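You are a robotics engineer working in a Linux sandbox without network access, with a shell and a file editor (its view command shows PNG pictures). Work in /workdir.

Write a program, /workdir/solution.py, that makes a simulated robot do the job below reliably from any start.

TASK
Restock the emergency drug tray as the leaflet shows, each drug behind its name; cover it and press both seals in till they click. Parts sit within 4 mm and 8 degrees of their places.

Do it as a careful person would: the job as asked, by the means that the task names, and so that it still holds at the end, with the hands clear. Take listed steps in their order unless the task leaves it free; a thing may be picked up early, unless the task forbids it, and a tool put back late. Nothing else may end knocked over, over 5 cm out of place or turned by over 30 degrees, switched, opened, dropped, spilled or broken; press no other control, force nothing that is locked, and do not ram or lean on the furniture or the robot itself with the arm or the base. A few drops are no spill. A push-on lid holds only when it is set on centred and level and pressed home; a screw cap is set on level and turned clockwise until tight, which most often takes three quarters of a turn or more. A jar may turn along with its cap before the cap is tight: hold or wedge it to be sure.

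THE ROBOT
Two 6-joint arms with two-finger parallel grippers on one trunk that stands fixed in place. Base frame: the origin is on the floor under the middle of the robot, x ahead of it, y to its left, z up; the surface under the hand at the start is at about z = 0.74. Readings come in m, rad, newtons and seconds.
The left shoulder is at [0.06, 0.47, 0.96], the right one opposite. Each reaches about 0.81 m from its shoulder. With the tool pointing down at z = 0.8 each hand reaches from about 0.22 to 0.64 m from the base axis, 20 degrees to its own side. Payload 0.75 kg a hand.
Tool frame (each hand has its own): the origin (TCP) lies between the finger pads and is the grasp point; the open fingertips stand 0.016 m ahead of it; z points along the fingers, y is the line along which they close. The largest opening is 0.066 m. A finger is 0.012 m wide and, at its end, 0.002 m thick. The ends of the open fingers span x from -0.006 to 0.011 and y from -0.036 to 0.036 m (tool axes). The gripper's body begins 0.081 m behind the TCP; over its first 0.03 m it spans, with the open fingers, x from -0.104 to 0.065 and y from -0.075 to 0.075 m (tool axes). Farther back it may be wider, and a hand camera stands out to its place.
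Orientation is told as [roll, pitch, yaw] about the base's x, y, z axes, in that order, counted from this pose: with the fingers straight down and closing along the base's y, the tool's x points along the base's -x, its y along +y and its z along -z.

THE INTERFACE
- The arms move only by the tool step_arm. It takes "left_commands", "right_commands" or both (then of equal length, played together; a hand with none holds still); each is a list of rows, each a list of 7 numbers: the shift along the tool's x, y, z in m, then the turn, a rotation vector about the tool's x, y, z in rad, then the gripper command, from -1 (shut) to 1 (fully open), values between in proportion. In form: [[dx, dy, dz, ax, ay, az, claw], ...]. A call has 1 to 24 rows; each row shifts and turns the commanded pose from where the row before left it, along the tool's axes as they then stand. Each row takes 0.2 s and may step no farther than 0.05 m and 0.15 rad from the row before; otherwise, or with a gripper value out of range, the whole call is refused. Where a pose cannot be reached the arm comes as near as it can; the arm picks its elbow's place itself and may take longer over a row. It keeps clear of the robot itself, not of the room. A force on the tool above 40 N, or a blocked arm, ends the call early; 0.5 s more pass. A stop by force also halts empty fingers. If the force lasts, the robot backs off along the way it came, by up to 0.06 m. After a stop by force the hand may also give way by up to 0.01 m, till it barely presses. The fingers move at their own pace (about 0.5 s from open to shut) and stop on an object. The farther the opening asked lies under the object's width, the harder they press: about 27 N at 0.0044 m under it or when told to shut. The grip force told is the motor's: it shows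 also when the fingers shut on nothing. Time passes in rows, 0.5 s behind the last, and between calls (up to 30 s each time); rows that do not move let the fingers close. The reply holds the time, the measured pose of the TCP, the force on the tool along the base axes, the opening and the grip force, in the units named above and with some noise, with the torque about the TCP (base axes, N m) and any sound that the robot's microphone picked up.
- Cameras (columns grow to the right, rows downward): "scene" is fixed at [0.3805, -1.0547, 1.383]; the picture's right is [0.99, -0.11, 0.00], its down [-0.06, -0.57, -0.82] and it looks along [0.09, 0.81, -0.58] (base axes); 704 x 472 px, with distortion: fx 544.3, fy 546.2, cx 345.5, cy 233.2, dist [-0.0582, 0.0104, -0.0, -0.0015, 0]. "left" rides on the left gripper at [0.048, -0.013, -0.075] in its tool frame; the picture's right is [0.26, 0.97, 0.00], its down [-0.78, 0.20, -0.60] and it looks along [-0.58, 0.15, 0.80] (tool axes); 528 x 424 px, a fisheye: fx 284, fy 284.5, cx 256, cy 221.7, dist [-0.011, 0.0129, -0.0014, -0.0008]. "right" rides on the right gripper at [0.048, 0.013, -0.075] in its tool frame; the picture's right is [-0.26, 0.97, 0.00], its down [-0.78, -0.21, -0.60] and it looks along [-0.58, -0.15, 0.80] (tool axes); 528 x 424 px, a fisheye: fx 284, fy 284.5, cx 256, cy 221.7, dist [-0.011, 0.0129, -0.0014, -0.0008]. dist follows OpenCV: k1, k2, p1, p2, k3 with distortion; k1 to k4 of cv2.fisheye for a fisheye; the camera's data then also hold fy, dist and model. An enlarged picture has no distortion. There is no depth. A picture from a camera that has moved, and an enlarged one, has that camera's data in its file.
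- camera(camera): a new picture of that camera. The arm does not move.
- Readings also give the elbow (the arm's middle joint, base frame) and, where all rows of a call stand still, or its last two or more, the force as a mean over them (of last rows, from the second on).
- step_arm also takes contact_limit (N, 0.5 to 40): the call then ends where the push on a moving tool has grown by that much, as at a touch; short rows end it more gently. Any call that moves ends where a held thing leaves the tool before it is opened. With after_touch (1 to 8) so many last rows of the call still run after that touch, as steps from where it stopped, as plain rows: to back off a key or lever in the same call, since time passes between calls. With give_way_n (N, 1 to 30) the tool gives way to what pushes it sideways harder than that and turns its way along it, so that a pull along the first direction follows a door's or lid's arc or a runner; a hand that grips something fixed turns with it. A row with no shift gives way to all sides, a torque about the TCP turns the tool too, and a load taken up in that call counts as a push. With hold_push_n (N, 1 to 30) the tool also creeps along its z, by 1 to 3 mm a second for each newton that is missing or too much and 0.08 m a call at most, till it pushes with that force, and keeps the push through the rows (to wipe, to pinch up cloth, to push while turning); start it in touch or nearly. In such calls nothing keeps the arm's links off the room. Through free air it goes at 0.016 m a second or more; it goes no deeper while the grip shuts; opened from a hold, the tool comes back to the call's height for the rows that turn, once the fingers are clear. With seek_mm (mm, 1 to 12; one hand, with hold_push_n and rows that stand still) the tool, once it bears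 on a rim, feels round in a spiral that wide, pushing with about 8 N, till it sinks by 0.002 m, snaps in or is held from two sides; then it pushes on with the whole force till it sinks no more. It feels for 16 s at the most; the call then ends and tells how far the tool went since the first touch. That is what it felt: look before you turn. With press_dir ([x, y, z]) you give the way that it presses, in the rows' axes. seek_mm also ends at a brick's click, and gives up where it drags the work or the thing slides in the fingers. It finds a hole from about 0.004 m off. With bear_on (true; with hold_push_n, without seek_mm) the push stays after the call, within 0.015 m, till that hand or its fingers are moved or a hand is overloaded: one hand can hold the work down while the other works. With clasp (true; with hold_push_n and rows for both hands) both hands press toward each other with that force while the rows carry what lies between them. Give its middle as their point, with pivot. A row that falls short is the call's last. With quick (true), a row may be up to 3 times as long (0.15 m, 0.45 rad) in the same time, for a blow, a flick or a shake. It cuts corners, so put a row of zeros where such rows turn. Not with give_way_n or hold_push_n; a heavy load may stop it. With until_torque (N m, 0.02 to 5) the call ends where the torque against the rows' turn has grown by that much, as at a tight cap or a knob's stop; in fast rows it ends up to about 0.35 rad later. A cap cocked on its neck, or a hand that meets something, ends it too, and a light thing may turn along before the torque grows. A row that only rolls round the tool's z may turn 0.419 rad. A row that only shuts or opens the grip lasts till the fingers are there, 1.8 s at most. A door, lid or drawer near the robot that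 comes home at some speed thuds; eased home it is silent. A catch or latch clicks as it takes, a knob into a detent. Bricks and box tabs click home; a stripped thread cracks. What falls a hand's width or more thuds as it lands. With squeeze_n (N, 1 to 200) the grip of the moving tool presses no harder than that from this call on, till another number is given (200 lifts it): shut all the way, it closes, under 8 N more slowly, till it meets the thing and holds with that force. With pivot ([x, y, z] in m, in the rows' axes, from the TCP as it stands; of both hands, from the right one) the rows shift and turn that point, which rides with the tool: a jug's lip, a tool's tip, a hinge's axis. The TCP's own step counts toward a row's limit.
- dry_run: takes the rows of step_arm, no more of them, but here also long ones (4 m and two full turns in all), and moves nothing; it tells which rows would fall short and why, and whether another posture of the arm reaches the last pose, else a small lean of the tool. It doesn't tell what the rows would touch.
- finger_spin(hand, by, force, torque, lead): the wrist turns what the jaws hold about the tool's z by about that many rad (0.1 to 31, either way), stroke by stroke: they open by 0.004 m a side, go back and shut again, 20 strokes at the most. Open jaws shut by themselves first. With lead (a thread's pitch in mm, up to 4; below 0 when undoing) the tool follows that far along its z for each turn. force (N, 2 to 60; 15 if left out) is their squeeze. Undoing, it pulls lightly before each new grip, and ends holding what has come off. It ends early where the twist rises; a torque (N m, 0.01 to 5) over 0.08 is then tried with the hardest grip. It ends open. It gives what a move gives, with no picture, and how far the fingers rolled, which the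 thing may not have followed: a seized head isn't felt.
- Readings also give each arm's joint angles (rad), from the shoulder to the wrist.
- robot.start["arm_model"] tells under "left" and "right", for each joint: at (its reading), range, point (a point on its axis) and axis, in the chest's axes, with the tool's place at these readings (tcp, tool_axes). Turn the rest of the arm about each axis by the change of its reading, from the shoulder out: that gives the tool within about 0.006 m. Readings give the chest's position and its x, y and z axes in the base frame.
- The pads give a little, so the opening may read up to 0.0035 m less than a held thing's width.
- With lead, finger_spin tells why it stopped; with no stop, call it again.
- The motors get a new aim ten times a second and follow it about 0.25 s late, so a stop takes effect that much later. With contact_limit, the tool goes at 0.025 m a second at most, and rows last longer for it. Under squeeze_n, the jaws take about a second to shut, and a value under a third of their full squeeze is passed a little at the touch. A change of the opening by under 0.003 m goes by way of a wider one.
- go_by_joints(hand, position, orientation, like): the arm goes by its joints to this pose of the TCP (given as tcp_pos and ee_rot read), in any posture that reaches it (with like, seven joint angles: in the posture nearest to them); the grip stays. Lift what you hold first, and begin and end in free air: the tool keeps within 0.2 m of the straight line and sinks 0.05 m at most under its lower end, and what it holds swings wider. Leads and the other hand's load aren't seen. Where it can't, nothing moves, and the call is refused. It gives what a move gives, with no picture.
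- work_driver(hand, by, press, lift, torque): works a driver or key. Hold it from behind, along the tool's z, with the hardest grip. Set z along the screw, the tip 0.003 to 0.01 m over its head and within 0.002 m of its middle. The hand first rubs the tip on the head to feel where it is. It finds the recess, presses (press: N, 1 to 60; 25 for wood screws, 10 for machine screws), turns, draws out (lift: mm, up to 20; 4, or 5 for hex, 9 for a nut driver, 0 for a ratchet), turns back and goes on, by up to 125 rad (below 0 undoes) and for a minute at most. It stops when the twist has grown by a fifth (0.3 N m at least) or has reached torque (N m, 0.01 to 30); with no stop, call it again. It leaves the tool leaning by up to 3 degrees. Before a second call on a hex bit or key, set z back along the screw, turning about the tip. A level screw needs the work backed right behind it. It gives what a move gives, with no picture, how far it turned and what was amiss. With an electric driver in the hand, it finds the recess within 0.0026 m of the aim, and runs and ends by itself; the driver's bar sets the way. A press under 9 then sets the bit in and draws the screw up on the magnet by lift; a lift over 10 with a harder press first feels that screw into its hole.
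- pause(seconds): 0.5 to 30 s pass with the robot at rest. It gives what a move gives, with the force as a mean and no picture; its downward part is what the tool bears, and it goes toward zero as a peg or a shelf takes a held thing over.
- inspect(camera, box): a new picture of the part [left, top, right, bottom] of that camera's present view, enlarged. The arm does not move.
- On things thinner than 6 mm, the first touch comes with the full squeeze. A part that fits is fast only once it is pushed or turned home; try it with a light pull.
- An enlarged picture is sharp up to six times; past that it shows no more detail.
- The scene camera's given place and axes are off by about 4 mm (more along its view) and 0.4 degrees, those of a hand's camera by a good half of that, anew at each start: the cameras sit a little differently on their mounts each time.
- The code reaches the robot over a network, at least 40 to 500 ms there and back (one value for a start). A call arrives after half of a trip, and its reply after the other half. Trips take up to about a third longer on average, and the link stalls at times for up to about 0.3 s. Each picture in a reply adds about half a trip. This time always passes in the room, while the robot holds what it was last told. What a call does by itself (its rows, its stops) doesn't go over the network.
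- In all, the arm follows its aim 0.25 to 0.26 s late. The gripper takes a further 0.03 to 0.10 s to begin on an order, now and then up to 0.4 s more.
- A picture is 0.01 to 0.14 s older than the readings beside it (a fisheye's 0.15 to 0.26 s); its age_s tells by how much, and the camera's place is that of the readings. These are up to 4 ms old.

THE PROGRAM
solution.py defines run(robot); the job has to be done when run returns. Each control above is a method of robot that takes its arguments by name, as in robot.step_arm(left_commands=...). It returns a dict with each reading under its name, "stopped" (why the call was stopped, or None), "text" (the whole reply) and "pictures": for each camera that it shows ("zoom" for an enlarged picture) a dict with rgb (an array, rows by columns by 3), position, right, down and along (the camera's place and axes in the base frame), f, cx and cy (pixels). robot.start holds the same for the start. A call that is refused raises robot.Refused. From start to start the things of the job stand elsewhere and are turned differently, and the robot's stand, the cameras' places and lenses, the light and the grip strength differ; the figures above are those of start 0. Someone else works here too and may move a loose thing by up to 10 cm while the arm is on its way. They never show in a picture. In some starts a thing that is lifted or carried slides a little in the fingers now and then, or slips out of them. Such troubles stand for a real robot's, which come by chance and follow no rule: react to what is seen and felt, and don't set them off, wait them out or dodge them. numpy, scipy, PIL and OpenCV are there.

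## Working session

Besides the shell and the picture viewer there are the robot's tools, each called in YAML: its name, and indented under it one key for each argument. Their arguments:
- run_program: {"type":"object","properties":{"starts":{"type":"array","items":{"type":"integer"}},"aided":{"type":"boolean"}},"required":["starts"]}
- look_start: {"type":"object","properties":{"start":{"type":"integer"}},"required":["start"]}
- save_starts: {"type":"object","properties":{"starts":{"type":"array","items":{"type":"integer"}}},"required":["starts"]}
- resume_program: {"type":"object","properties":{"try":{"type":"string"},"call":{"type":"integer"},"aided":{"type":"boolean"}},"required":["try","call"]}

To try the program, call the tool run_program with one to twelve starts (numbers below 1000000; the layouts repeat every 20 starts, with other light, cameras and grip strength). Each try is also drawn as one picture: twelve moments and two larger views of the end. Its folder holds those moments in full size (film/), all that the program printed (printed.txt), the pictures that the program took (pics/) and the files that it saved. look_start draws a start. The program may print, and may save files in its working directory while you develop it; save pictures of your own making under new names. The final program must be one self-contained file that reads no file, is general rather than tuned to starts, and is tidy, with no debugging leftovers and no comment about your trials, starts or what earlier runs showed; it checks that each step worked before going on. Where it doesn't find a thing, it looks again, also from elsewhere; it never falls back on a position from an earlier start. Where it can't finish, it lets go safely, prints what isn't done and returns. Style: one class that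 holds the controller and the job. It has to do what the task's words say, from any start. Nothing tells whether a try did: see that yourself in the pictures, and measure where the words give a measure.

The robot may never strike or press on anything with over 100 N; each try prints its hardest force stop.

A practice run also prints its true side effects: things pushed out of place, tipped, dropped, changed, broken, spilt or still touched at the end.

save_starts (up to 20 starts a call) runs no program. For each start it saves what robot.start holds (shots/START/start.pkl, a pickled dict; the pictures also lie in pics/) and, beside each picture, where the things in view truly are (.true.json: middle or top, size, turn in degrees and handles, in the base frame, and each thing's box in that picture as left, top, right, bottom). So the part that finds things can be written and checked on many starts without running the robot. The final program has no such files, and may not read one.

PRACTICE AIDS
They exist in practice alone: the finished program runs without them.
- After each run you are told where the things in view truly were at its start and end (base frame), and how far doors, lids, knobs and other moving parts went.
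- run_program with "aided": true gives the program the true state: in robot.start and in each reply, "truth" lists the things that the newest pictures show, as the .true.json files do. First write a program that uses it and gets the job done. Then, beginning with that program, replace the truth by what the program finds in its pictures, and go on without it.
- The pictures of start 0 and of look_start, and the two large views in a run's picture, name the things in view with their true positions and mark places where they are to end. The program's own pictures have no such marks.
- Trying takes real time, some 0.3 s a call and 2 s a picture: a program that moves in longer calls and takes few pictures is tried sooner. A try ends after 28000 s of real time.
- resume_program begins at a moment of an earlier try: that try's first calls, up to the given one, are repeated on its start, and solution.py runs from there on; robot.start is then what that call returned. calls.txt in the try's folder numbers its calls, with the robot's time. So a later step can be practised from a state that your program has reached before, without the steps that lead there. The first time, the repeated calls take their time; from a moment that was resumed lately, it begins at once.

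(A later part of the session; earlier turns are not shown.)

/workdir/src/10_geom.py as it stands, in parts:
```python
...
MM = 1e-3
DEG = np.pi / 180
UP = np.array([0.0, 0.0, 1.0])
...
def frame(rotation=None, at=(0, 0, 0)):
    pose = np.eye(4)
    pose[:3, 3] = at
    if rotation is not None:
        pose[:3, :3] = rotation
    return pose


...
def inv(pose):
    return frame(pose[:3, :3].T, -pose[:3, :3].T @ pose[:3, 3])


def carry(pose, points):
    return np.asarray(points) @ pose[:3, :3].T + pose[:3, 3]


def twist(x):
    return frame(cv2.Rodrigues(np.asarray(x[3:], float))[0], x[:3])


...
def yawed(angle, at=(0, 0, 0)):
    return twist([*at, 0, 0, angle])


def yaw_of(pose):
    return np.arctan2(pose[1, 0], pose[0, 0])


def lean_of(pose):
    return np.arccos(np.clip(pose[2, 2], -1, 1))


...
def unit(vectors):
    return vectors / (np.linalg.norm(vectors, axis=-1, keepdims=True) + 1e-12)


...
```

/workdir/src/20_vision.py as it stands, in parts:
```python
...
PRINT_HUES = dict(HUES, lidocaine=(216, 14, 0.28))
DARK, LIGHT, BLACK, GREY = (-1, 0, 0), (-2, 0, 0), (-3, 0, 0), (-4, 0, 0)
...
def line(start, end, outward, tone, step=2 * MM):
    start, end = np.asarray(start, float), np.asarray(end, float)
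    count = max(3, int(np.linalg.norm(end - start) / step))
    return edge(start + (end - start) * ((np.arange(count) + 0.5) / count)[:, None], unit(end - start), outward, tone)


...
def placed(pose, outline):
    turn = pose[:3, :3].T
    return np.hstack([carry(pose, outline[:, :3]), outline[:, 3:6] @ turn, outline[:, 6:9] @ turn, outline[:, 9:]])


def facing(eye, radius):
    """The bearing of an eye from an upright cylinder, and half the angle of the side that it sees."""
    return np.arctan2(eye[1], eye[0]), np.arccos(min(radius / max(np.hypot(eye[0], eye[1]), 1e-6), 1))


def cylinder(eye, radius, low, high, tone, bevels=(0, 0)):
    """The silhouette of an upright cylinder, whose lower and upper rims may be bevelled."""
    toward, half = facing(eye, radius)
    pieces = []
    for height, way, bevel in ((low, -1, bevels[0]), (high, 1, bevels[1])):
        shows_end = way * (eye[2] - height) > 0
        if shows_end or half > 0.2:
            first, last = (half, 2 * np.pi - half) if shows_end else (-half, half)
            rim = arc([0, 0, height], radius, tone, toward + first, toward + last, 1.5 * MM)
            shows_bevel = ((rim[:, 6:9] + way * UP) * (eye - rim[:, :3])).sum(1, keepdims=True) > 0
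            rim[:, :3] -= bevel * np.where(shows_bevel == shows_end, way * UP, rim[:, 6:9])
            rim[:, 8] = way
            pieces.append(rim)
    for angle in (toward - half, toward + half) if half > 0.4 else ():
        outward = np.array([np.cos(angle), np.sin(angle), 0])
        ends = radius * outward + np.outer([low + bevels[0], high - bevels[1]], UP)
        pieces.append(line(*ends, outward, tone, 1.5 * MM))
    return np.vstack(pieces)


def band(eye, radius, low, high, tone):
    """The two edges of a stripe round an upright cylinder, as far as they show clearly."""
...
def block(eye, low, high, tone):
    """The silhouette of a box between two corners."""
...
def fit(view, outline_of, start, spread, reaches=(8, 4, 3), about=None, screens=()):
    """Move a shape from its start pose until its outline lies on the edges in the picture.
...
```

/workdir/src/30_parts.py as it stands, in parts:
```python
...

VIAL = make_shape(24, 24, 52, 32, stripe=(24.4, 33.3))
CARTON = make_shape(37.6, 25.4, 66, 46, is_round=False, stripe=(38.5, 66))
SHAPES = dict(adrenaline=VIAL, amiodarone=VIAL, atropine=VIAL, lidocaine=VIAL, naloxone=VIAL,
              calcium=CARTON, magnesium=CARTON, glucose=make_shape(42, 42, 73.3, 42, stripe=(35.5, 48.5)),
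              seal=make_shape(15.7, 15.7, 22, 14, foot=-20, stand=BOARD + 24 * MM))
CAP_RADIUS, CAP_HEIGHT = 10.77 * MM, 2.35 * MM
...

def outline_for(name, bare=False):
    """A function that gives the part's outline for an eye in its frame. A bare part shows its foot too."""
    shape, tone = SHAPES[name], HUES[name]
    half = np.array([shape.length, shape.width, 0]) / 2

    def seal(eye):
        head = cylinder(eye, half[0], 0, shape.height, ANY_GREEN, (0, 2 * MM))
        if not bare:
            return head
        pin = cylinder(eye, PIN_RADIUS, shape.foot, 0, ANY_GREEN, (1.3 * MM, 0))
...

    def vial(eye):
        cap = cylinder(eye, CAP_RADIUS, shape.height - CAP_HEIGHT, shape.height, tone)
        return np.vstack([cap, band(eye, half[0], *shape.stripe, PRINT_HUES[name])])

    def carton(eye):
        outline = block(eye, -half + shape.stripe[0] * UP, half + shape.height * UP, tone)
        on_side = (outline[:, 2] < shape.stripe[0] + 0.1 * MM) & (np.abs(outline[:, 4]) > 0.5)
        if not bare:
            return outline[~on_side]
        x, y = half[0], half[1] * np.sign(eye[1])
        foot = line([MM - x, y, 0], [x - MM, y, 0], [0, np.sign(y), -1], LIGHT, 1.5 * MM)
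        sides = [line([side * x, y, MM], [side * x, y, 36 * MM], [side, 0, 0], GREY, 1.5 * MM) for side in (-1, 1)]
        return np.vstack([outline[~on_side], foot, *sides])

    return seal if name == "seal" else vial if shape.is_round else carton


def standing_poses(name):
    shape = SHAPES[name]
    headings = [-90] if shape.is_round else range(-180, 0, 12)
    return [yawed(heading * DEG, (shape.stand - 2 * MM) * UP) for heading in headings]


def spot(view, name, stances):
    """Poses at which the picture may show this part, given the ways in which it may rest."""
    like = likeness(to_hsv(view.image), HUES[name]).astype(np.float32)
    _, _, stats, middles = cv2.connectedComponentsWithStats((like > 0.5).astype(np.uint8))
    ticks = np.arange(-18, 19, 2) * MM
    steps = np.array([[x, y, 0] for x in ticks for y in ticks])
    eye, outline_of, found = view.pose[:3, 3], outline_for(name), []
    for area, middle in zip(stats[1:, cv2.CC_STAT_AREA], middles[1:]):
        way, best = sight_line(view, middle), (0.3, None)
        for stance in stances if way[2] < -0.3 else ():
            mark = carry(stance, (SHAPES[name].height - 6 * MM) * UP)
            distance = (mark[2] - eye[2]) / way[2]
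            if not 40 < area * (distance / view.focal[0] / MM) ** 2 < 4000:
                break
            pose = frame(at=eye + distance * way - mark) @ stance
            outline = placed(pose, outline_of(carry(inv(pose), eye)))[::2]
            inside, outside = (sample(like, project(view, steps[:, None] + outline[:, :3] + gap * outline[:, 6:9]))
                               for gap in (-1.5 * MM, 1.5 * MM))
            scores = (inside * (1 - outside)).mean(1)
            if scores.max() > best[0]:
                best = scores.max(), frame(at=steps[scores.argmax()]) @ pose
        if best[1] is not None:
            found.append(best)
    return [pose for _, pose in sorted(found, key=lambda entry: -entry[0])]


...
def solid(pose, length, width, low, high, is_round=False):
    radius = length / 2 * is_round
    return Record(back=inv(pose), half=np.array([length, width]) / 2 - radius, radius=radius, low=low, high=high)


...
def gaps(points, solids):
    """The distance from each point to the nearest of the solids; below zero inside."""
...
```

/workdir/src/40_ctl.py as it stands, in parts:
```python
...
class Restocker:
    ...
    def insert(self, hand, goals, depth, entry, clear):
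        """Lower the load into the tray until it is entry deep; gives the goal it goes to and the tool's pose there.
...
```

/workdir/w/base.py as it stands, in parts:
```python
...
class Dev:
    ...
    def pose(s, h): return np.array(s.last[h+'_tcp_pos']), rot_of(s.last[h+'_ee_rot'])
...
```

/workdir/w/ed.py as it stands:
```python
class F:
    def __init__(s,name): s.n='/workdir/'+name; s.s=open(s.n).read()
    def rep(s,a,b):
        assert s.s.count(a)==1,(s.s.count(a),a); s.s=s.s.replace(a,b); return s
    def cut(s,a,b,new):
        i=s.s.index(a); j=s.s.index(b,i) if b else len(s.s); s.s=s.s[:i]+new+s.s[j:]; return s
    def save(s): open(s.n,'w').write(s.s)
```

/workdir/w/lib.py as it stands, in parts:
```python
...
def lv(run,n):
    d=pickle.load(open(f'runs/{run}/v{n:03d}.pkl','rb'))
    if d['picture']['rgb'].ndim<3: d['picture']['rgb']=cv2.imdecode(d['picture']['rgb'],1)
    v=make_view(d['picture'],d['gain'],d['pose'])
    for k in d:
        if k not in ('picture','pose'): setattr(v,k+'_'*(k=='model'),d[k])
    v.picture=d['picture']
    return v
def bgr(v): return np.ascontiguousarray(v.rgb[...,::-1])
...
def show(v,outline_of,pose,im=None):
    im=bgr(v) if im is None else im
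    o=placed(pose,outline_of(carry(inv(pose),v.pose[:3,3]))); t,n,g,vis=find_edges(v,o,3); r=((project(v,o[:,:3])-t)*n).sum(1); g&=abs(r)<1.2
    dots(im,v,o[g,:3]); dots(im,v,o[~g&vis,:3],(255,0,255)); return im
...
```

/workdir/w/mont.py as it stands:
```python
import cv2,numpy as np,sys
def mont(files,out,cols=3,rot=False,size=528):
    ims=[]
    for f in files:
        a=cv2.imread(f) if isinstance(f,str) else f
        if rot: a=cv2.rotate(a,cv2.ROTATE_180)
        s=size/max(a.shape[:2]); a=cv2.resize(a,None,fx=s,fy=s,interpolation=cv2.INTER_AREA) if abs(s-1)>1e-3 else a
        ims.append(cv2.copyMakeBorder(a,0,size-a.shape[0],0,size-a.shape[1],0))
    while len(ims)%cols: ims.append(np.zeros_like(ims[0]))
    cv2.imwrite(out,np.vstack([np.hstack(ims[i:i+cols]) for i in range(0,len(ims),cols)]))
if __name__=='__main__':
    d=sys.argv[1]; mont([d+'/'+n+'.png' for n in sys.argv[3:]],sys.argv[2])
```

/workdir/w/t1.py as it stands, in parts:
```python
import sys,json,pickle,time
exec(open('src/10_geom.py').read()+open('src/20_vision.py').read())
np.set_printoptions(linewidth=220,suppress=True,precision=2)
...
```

View /workdir/w/a.png

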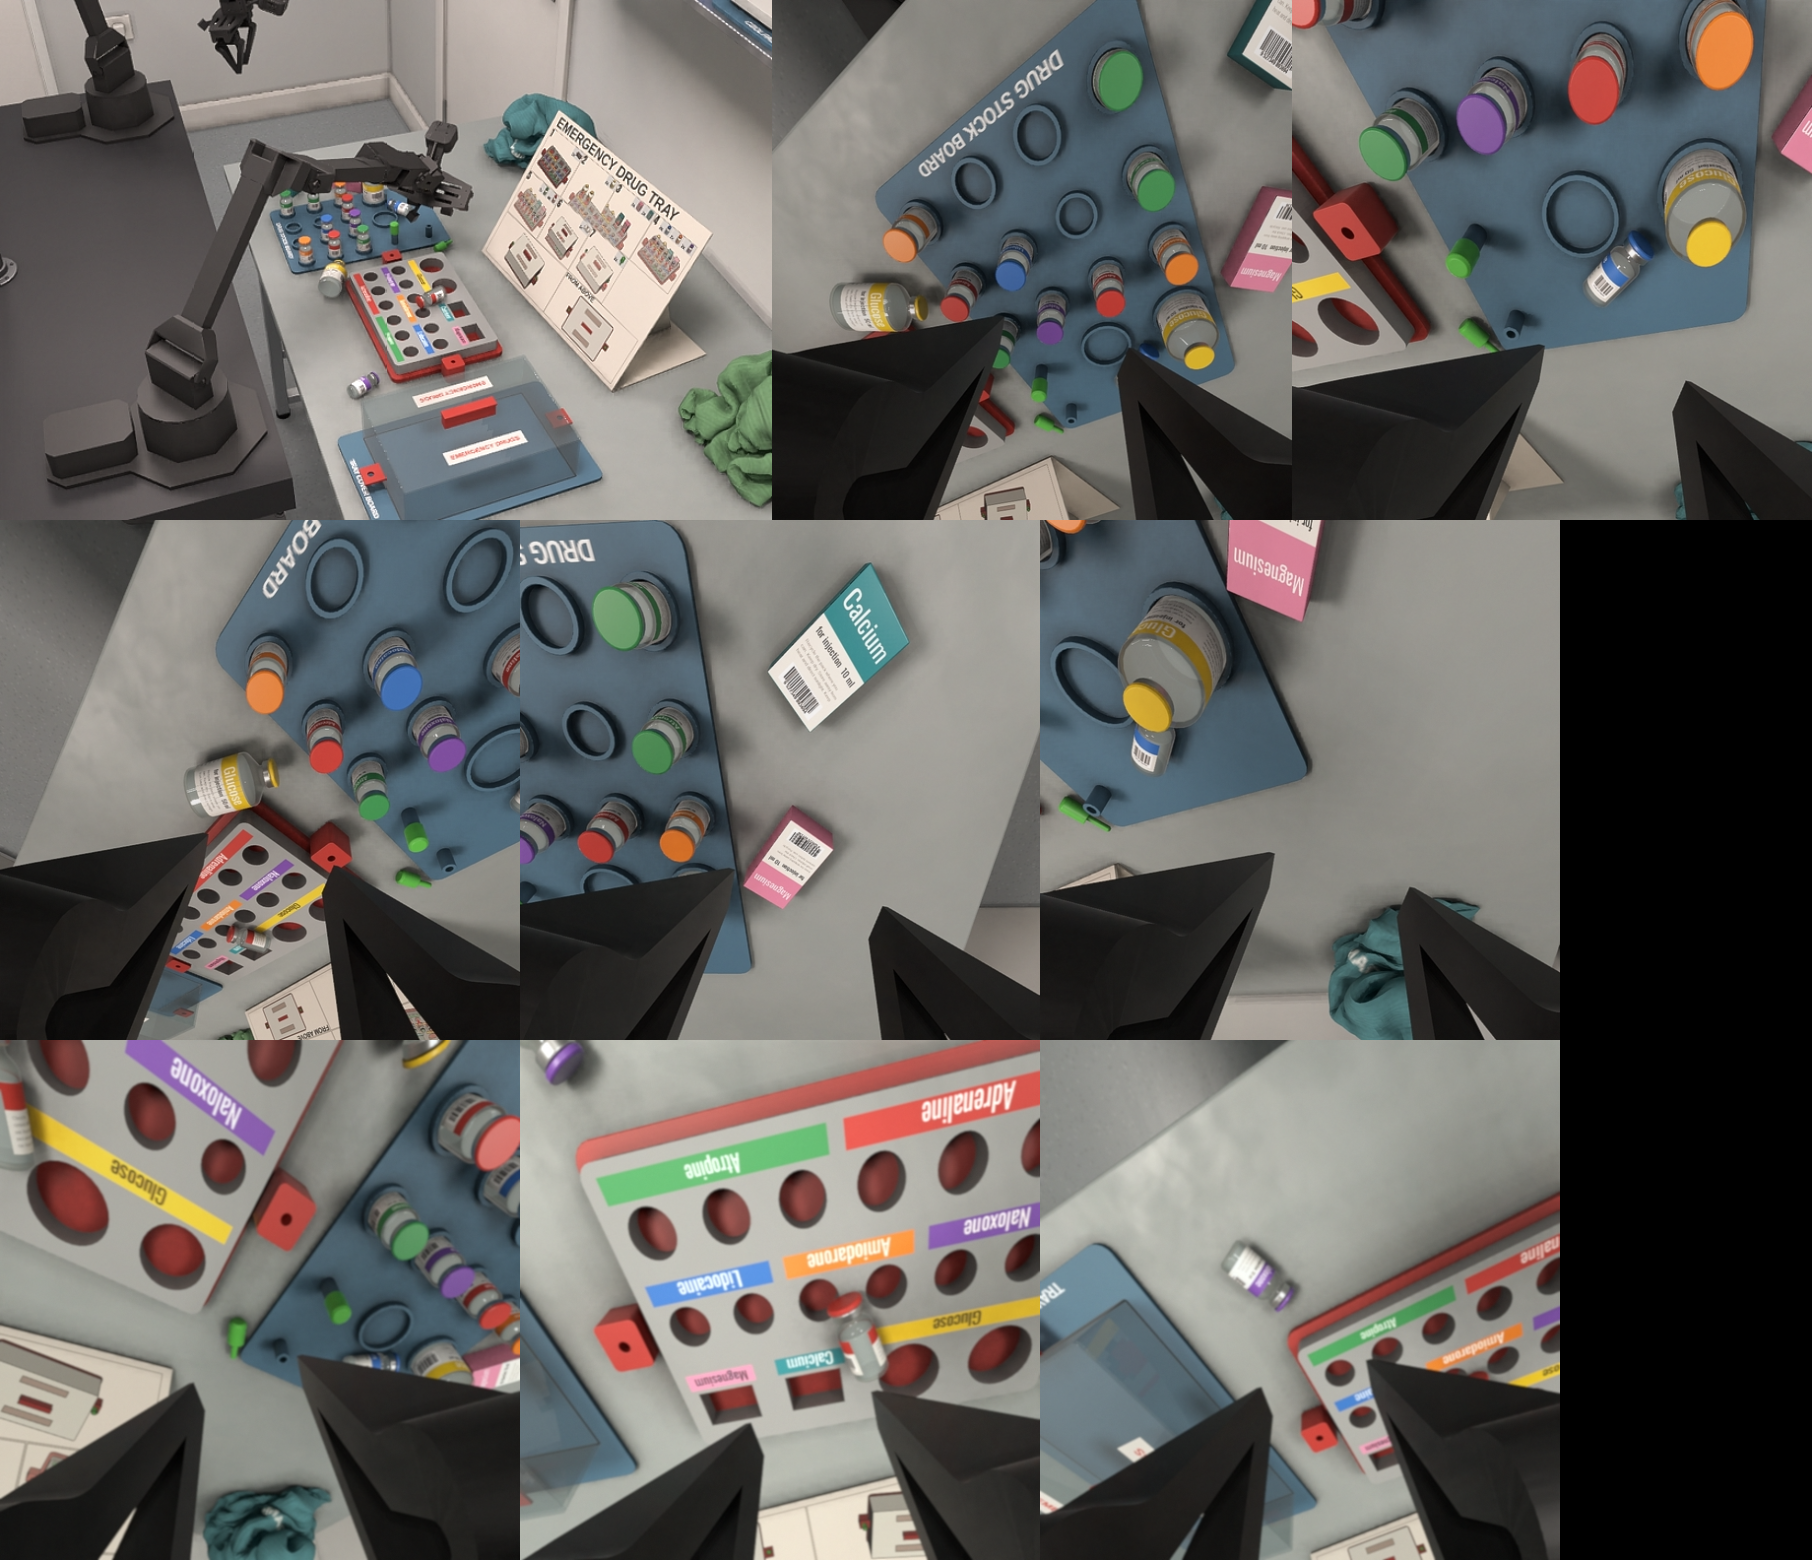

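```bash
cd /workdir
python3 - <<'E'
exec(open('w/lib.py').read())
ims=[]
for run,n,c,h in (('021_start4',21,(232,790-520),70),('021_start4',20,(1620-1292,270),60),('021_start4',27,(1258-1040,1275-1040),55)):
    v=lv(run,n); s=v.rgb.shape[0]/520; x,y=int(c[0]*s),int(c[1]*s)
    ims.append(cv2.resize(bgr(v)[y-h:y+h,x-h:x+h],(600,600),interpolation=cv2.INTER_CUBIC))
    print([ (t['name'][:4],t['centre'],t['tilt'],t['yaw']) for t in v.truth if t.get('tilt',0)>10])
cv2.imwrite('w/a.png',np.hstack(ims))
E
```

```text
[('adre', [0.498, -0.243, 0.786], 90, -73.0), ('nalo', [0.336, -0.379, 0.752], 90, -66.0), ('lido', [0.539, 0.07, 0.758], 90, -144.0), ('calc', [0.348, 0.237, 0.753], 90, -143.0), ('gluc', [0.361, -0.103, 0.761], 90, -30.0)]
[('adre', [0.498, -0.243, 0.786], 90, -73.0), ('nalo', [0.336, -0.379, 0.752], 90, -66.0), ('lido', [0.539, 0.07, 0.758], 90, -144.0), ('calc', [0.348, 0.237, 0.753], 90, -143.0), ('gluc', [0.361, -0.103, 0.761], 90, -30.0)]
[('adre', [0.498, -0.243, 0.786], 90, -73.0), ('nalo', [0.336, -0.379, 0.752], 90, -66.0), ('lido', [0.539, 0.07, 0.758], 90, -144.0), ('calc', [0.348, 0.237, 0.753], 90, -143.0), ('gluc', [0.361, -0.103, 0.761], 90, -30.0)]
```

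View /workdir/w/a.png

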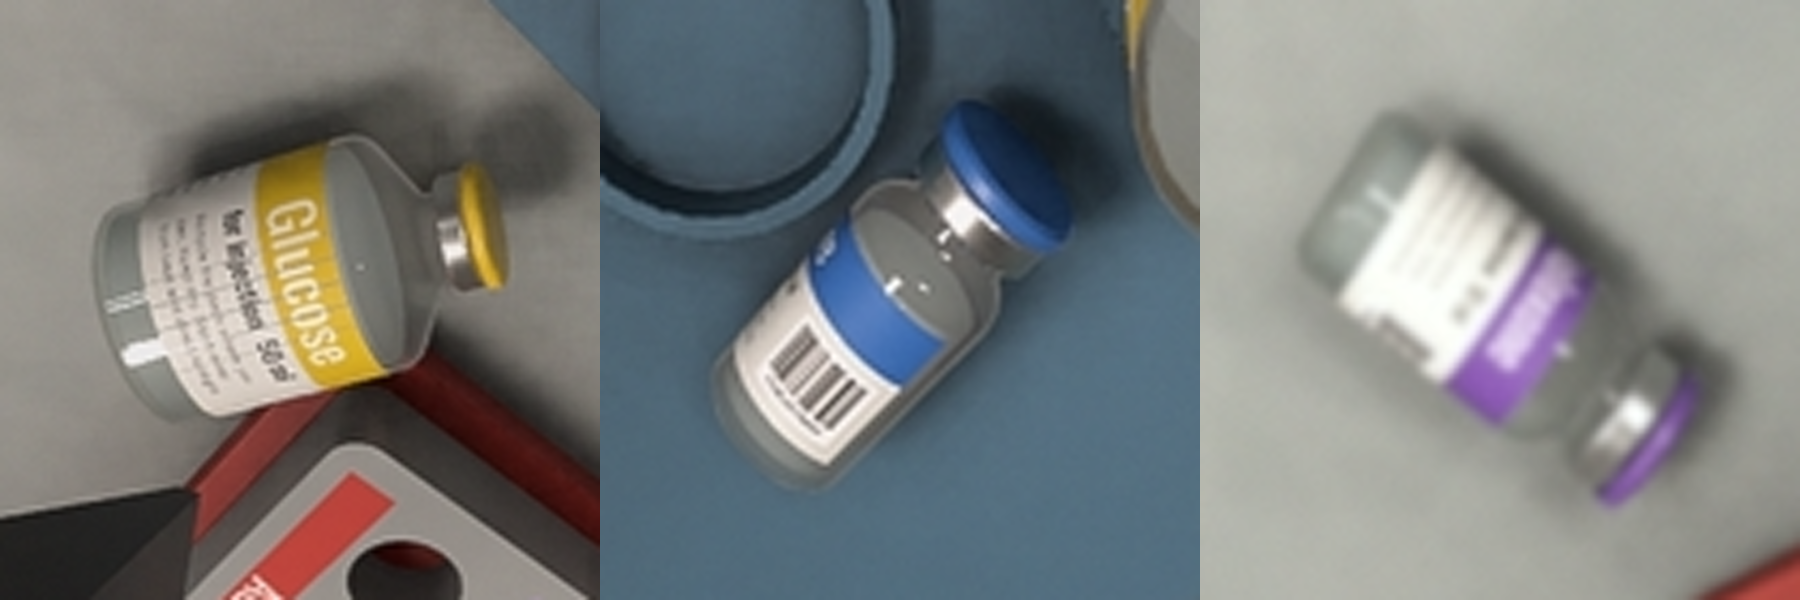

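```bash
cd /workdir && cp -r src w/src_019 && python3 - <<'E'
import sys; sys.path.insert(0,'w')
from ed import F
f=F('src/30_parts.py')
f.rep("stripe=(24.4, 33.3))","stripe=(24.4, 33.3, 7))").rep("stripe=(35.5, 48.5))","stripe=(35.5, 48.5, 10))")
f.rep("def outline_for(name, bare=False):\n    \"\"\"A function that gives the part's outline for an eye in its frame. A bare part shows its foot too.\"\"\"",
      "def outline_for(name, bare=False, lying=False):\n    \"\"\"A function that gives the part's outline for an eye in its frame. A bare part shows its foot too.\"\"\"")
f.cut("    def vial(eye):","    return seal if",'''    def vial(eye):
        low, high, hem = shape.stripe
        cap = cylinder(eye, CAP_RADIUS, shape.height - CAP_HEIGHT, shape.height, tone)
        pieces = [cap, band(eye, half[0], low, high, PRINT_HUES[name])]
        if lying:
            rays = cap[:, None, :3] + unit(eye - cap[:, :3])[:, None] * np.arange(2, 60, 2)[:, None] * MM
            body = solid(np.eye(4), shape.length, shape.length, 0, high + 4 * MM, True)
            pieces[0] = cap[gaps(rays, [body]).min(1) > 0]
            rim = band(eye, half[0], hem, low, LIGHT)
            pieces += [flanks(eye, half[0], low, high, PRINT_HUES[name]), flanks(eye, half[0], hem, low, GREY), rim[rim[:, 8] < 0]]
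        return np.vstack(pieces)

    def carton(eye):
        if not bare:
            outline = block(eye, -half + shape.stripe[0] * UP, half + shape.height * UP, tone)
            return outline[(outline[:, 2] > shape.stripe[0] + 0.1 * MM) | (np.abs(outline[:, 4]) < 0.5)]
        outline, (x, y, z) = block(eye, -half, half + shape.height * UP, tone), (half[0], half[1] * np.sign(eye[1]), shape.stripe[0])
        if abs(eye[1]) < half[1] + 0.1 * np.linalg.norm(eye):
            return outline
        field = [line([MM - x, y, z], [x - MM, y, z], -UP, tone), line([MM - x, y, 0], [x - MM, y, 0], -UP, LIGHT, 1.5 * MM)]
        field += [line([side * x, y, MM], [side * x, y, z - 2 * MM], [side, 0, 0], GREY, 1.5 * MM) for side in (-1, 1)]
        return np.vstack([outline[(np.abs(outline[:, 1] - y) > 0.1 * MM) | (outline[:, 2] > z)], *field])

''')
f.rep('''def spot(view, name, stances):''','''def lying_poses(name, floor):
    shape = SHAPES[name]
    if shape.is_round:
        rests = [twist([0, 0, floor + shape.length / 2 + 12 * MM * pitch / 20, 0, (90 + pitch) * DEG, 0]) for pitch in (0, 20)]
    else:
        rests = [twist([0, 0, floor + size / 2, 0, np.pi / 2, 0]) @ yawed(turn)
                 for size, turn in ((shape.length, 0), (shape.width, np.pi / 2))]
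    return [yawed(heading * DEG) @ rest for heading in range(0, 360, 12) for rest in rests]


def spot(view, name, stances, outline_of):''')
f.rep("eye, outline_of, found = view.pose[:3, 3], outline_for(name), []","eye, found = view.pose[:3, 3], []")
f.rep("            outline = placed(pose, outline_of(carry(inv(pose), eye)))[::2]\n","            outline = placed(pose, outline_of(carry(inv(pose), eye)))\n            outline = outline[outline[:, 9] >= 0][::2]\n")
f.save()
f=F('src/20_vision.py')
f.rep('''    for angle in (toward - half, toward + half) if half > 0.4 else ():
        outward = np.array([np.cos(angle), np.sin(angle), 0])
        ends = radius * outward + np.outer([low + bevels[0], high - bevels[1]], UP)
        pieces.append(line(*ends, outward, tone, 1.5 * MM))
    return np.vstack(pieces)
''','''    return np.vstack([*pieces, flanks(eye, radius, low + bevels[0], high - bevels[1], tone)])
''')
f.rep('''def cylinder(eye,''','''def flanks(eye, radius, low, high, tone):
    """The two straight sides of an upright cylinder's silhouette."""
    (toward, half), pieces = facing(eye, radius), [np.zeros((0, 12))]
    for angle in (toward - half, toward + half) if half > 0.4 else ():
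        outward = np.array([np.cos(angle), np.sin(angle), 0])
        pieces.append(line(*(radius * outward + np.outer([low, high], UP)), outward, tone, 1.5 * MM))
    return np.vstack(pieces)


def cylinder(eye,''')
f.save()
E
cat > w/ly.py <<'E'
exec(open('w/lib.py').read())
def axis_frame(pose,name):
    a=pose[:3,2]; return yawed(np.arctan2(a[1],a[0]),carry(pose,SHAPES[name].height/2*UP))
def lying_in(v,name,floor):
    oo=outline_for(name,True,True); out=[]
    for start in spot(v,name,lying_poses(name,floor),oo):
        f=fit(v,oo,start,[5,5,4,5,10,10],(14,9,6,4,3),about=axis_frame(start,name)); f.start=start; out.append(f)
    return out
if __name__=='__main__':
  run=sys.argv[1]; ims=[]
  for n in map(int,sys.argv[2].split(',')):
    v=lv(run,n); im=bgr(v); t0=time.time()
    for name in sys.argv[3].split(','):
        for f in lying_in(v,name,float(sys.argv[4])):
            c=carry(f.pose,SHAPES[name].height/2*UP)
            tr=[t for t in v.truth if t['name'].startswith(name) and np.linalg.norm(np.array(t['centre'])-c)<.03 and t['tilt']>10]
            if f.share>.4 or tr:
                print(n,name[:4],f.count,round(f.share,2),round(f.strain,1),(c*1e3).round(),round(lean_of(f.pose)/DEG),round(yaw_of(axis_frame(f.pose,name))/DEG),[((c-t['centre'])*1e3).round(1).tolist()+[t['tilt']] for t in tr])
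                if f.count: show(v,outline_for(name,True,True),f.pose,im)
    ims.append(im)
  print('t',time.time()-t0)
  ims+=[ims[0]*0]*(-len(ims)%3); cv2.imwrite('w/a.png',np.vstack([np.hstack([cv2.resize(i,(600,600)) for i in ims[k:k+3]]) for k in range(0,len(ims),3)]))
E
python3 w/ly.py 021_start4 19,20,21,22,24,27 glucose,calcium,magnesium,lidocaine,naloxone,seal 0.743
```

```text
19 gluc 221 0.91 1.6 [ 358. -105.  758.] 87 61 [[-3.4, -2.2, -3.4, 90]]
19 gluc 132 0.58 1.2 [361. -93. 763.] 89 -120 [[0.3, 10.2, 2.0, 90]]
19 magn 109 0.91 0.8 [472. 203. 752.] 91 -38 []
19 seal 57 0.7 0.3 [569. -67. 750.] 88 -159 []
19 seal 48 0.73 1.8 [511. -35. 758.] 72 140 []
20 gluc 79 0.51 4.8 [ 499. -172.  748.] 70 -3 []
20 calc 54 0.44 1.3 [892.  67. 750.] 80 178 []
20 magn 34 0.92 1.3 [465. 197. 761.] 87 -39 []
20 lido 133 0.84 0.7 [538.  68. 755.] 87 127 [[-0.8, -2.5, -3.3, 90]]
20 lido 133 0.84 0.5 [538.  68. 755.] 87 127 [[-0.7, -2.5, -3.4, 90]]
20 seal 56 0.7 2.0 [570. -68. 749.] 71 -175 []
20 seal 44 0.55 2.3 [504. -34. 760.] 91 124 []
20 seal 40 0.46 10.6 [435. -23. 801.] 144 -49 []
21 gluc 222 0.92 2.0 [ 359. -105.  756.] 87 61 [[-1.6, -2.5, -4.9, 90]]
21 gluc 119 0.5 0.3 [362. -93. 764.] 89 -121 [[0.9, 9.8, 2.5, 90]]
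21 lido 48 0.44 1.1 [ 443. -368.  757.] 105 -49 []
21 seal 63 0.79 0.3 [569. -68. 751.] 89 -158 []
21 seal 54 0.68 1.8 [510. -28. 766.] 101 162 []
21 seal 14 0.54 1.1 [ 770. -620.  758.] 121 -18 []
21 seal 50 0.57 8.2 [440. -27. 792.] 140 3 []
22 calc 142 0.84 1.5 [347. 237. 750.] 90 127 [[-0.9, 0.3, -3.2, 90]]
22 magn 177 0.95 1.0 [472. 202. 752.] 91 -38 []
22 nalo 30 0.42 1.0 [451.  -1. 761.] 120 119 []
22 nalo 30 0.42 1.0 [451.  -1. 761.] 120 119 []
24 gluc 98 0.4 9.2 [ 507. -198.  727.] 71 1 []
24 magn 50 0.57 1.4 [467. 195. 761.] 99 -28 []
24 lido 63 0.58 2.7 [544.  88. 744.] 84 141 [[5.4, 17.8, -13.8, 90]]
24 lido 66 0.61 2.8 [545.  88. 744.] 84 141 [[5.5, 18.2, -14.2, 90]]
24 seal 74 0.92 0.3 [570. -69. 751.] 89 -156 []
24 seal 48 0.73 2.3 [504.  -9. 757.] 67 -116 []
27 magn 62 0.41 2.2 [ 572. -358.  749.] 112 179 []
27 nalo 151 0.92 2.2 [ 331. -380.  746.] 85 25 [[-5.5, -1.0, -5.8, 90]]
27 nalo 151 0.92 2.2 [ 331. -380.  746.] 85 25 [[-5.5, -1.0, -5.8, 90]]
27 nalo 31 0.48 1.3 [ 485. -172.  756.] 103 -164 []
27 seal 38 0.44 4.8 [ 408. -257.  752.] 136 65 []
t 3.2883875370025635
```

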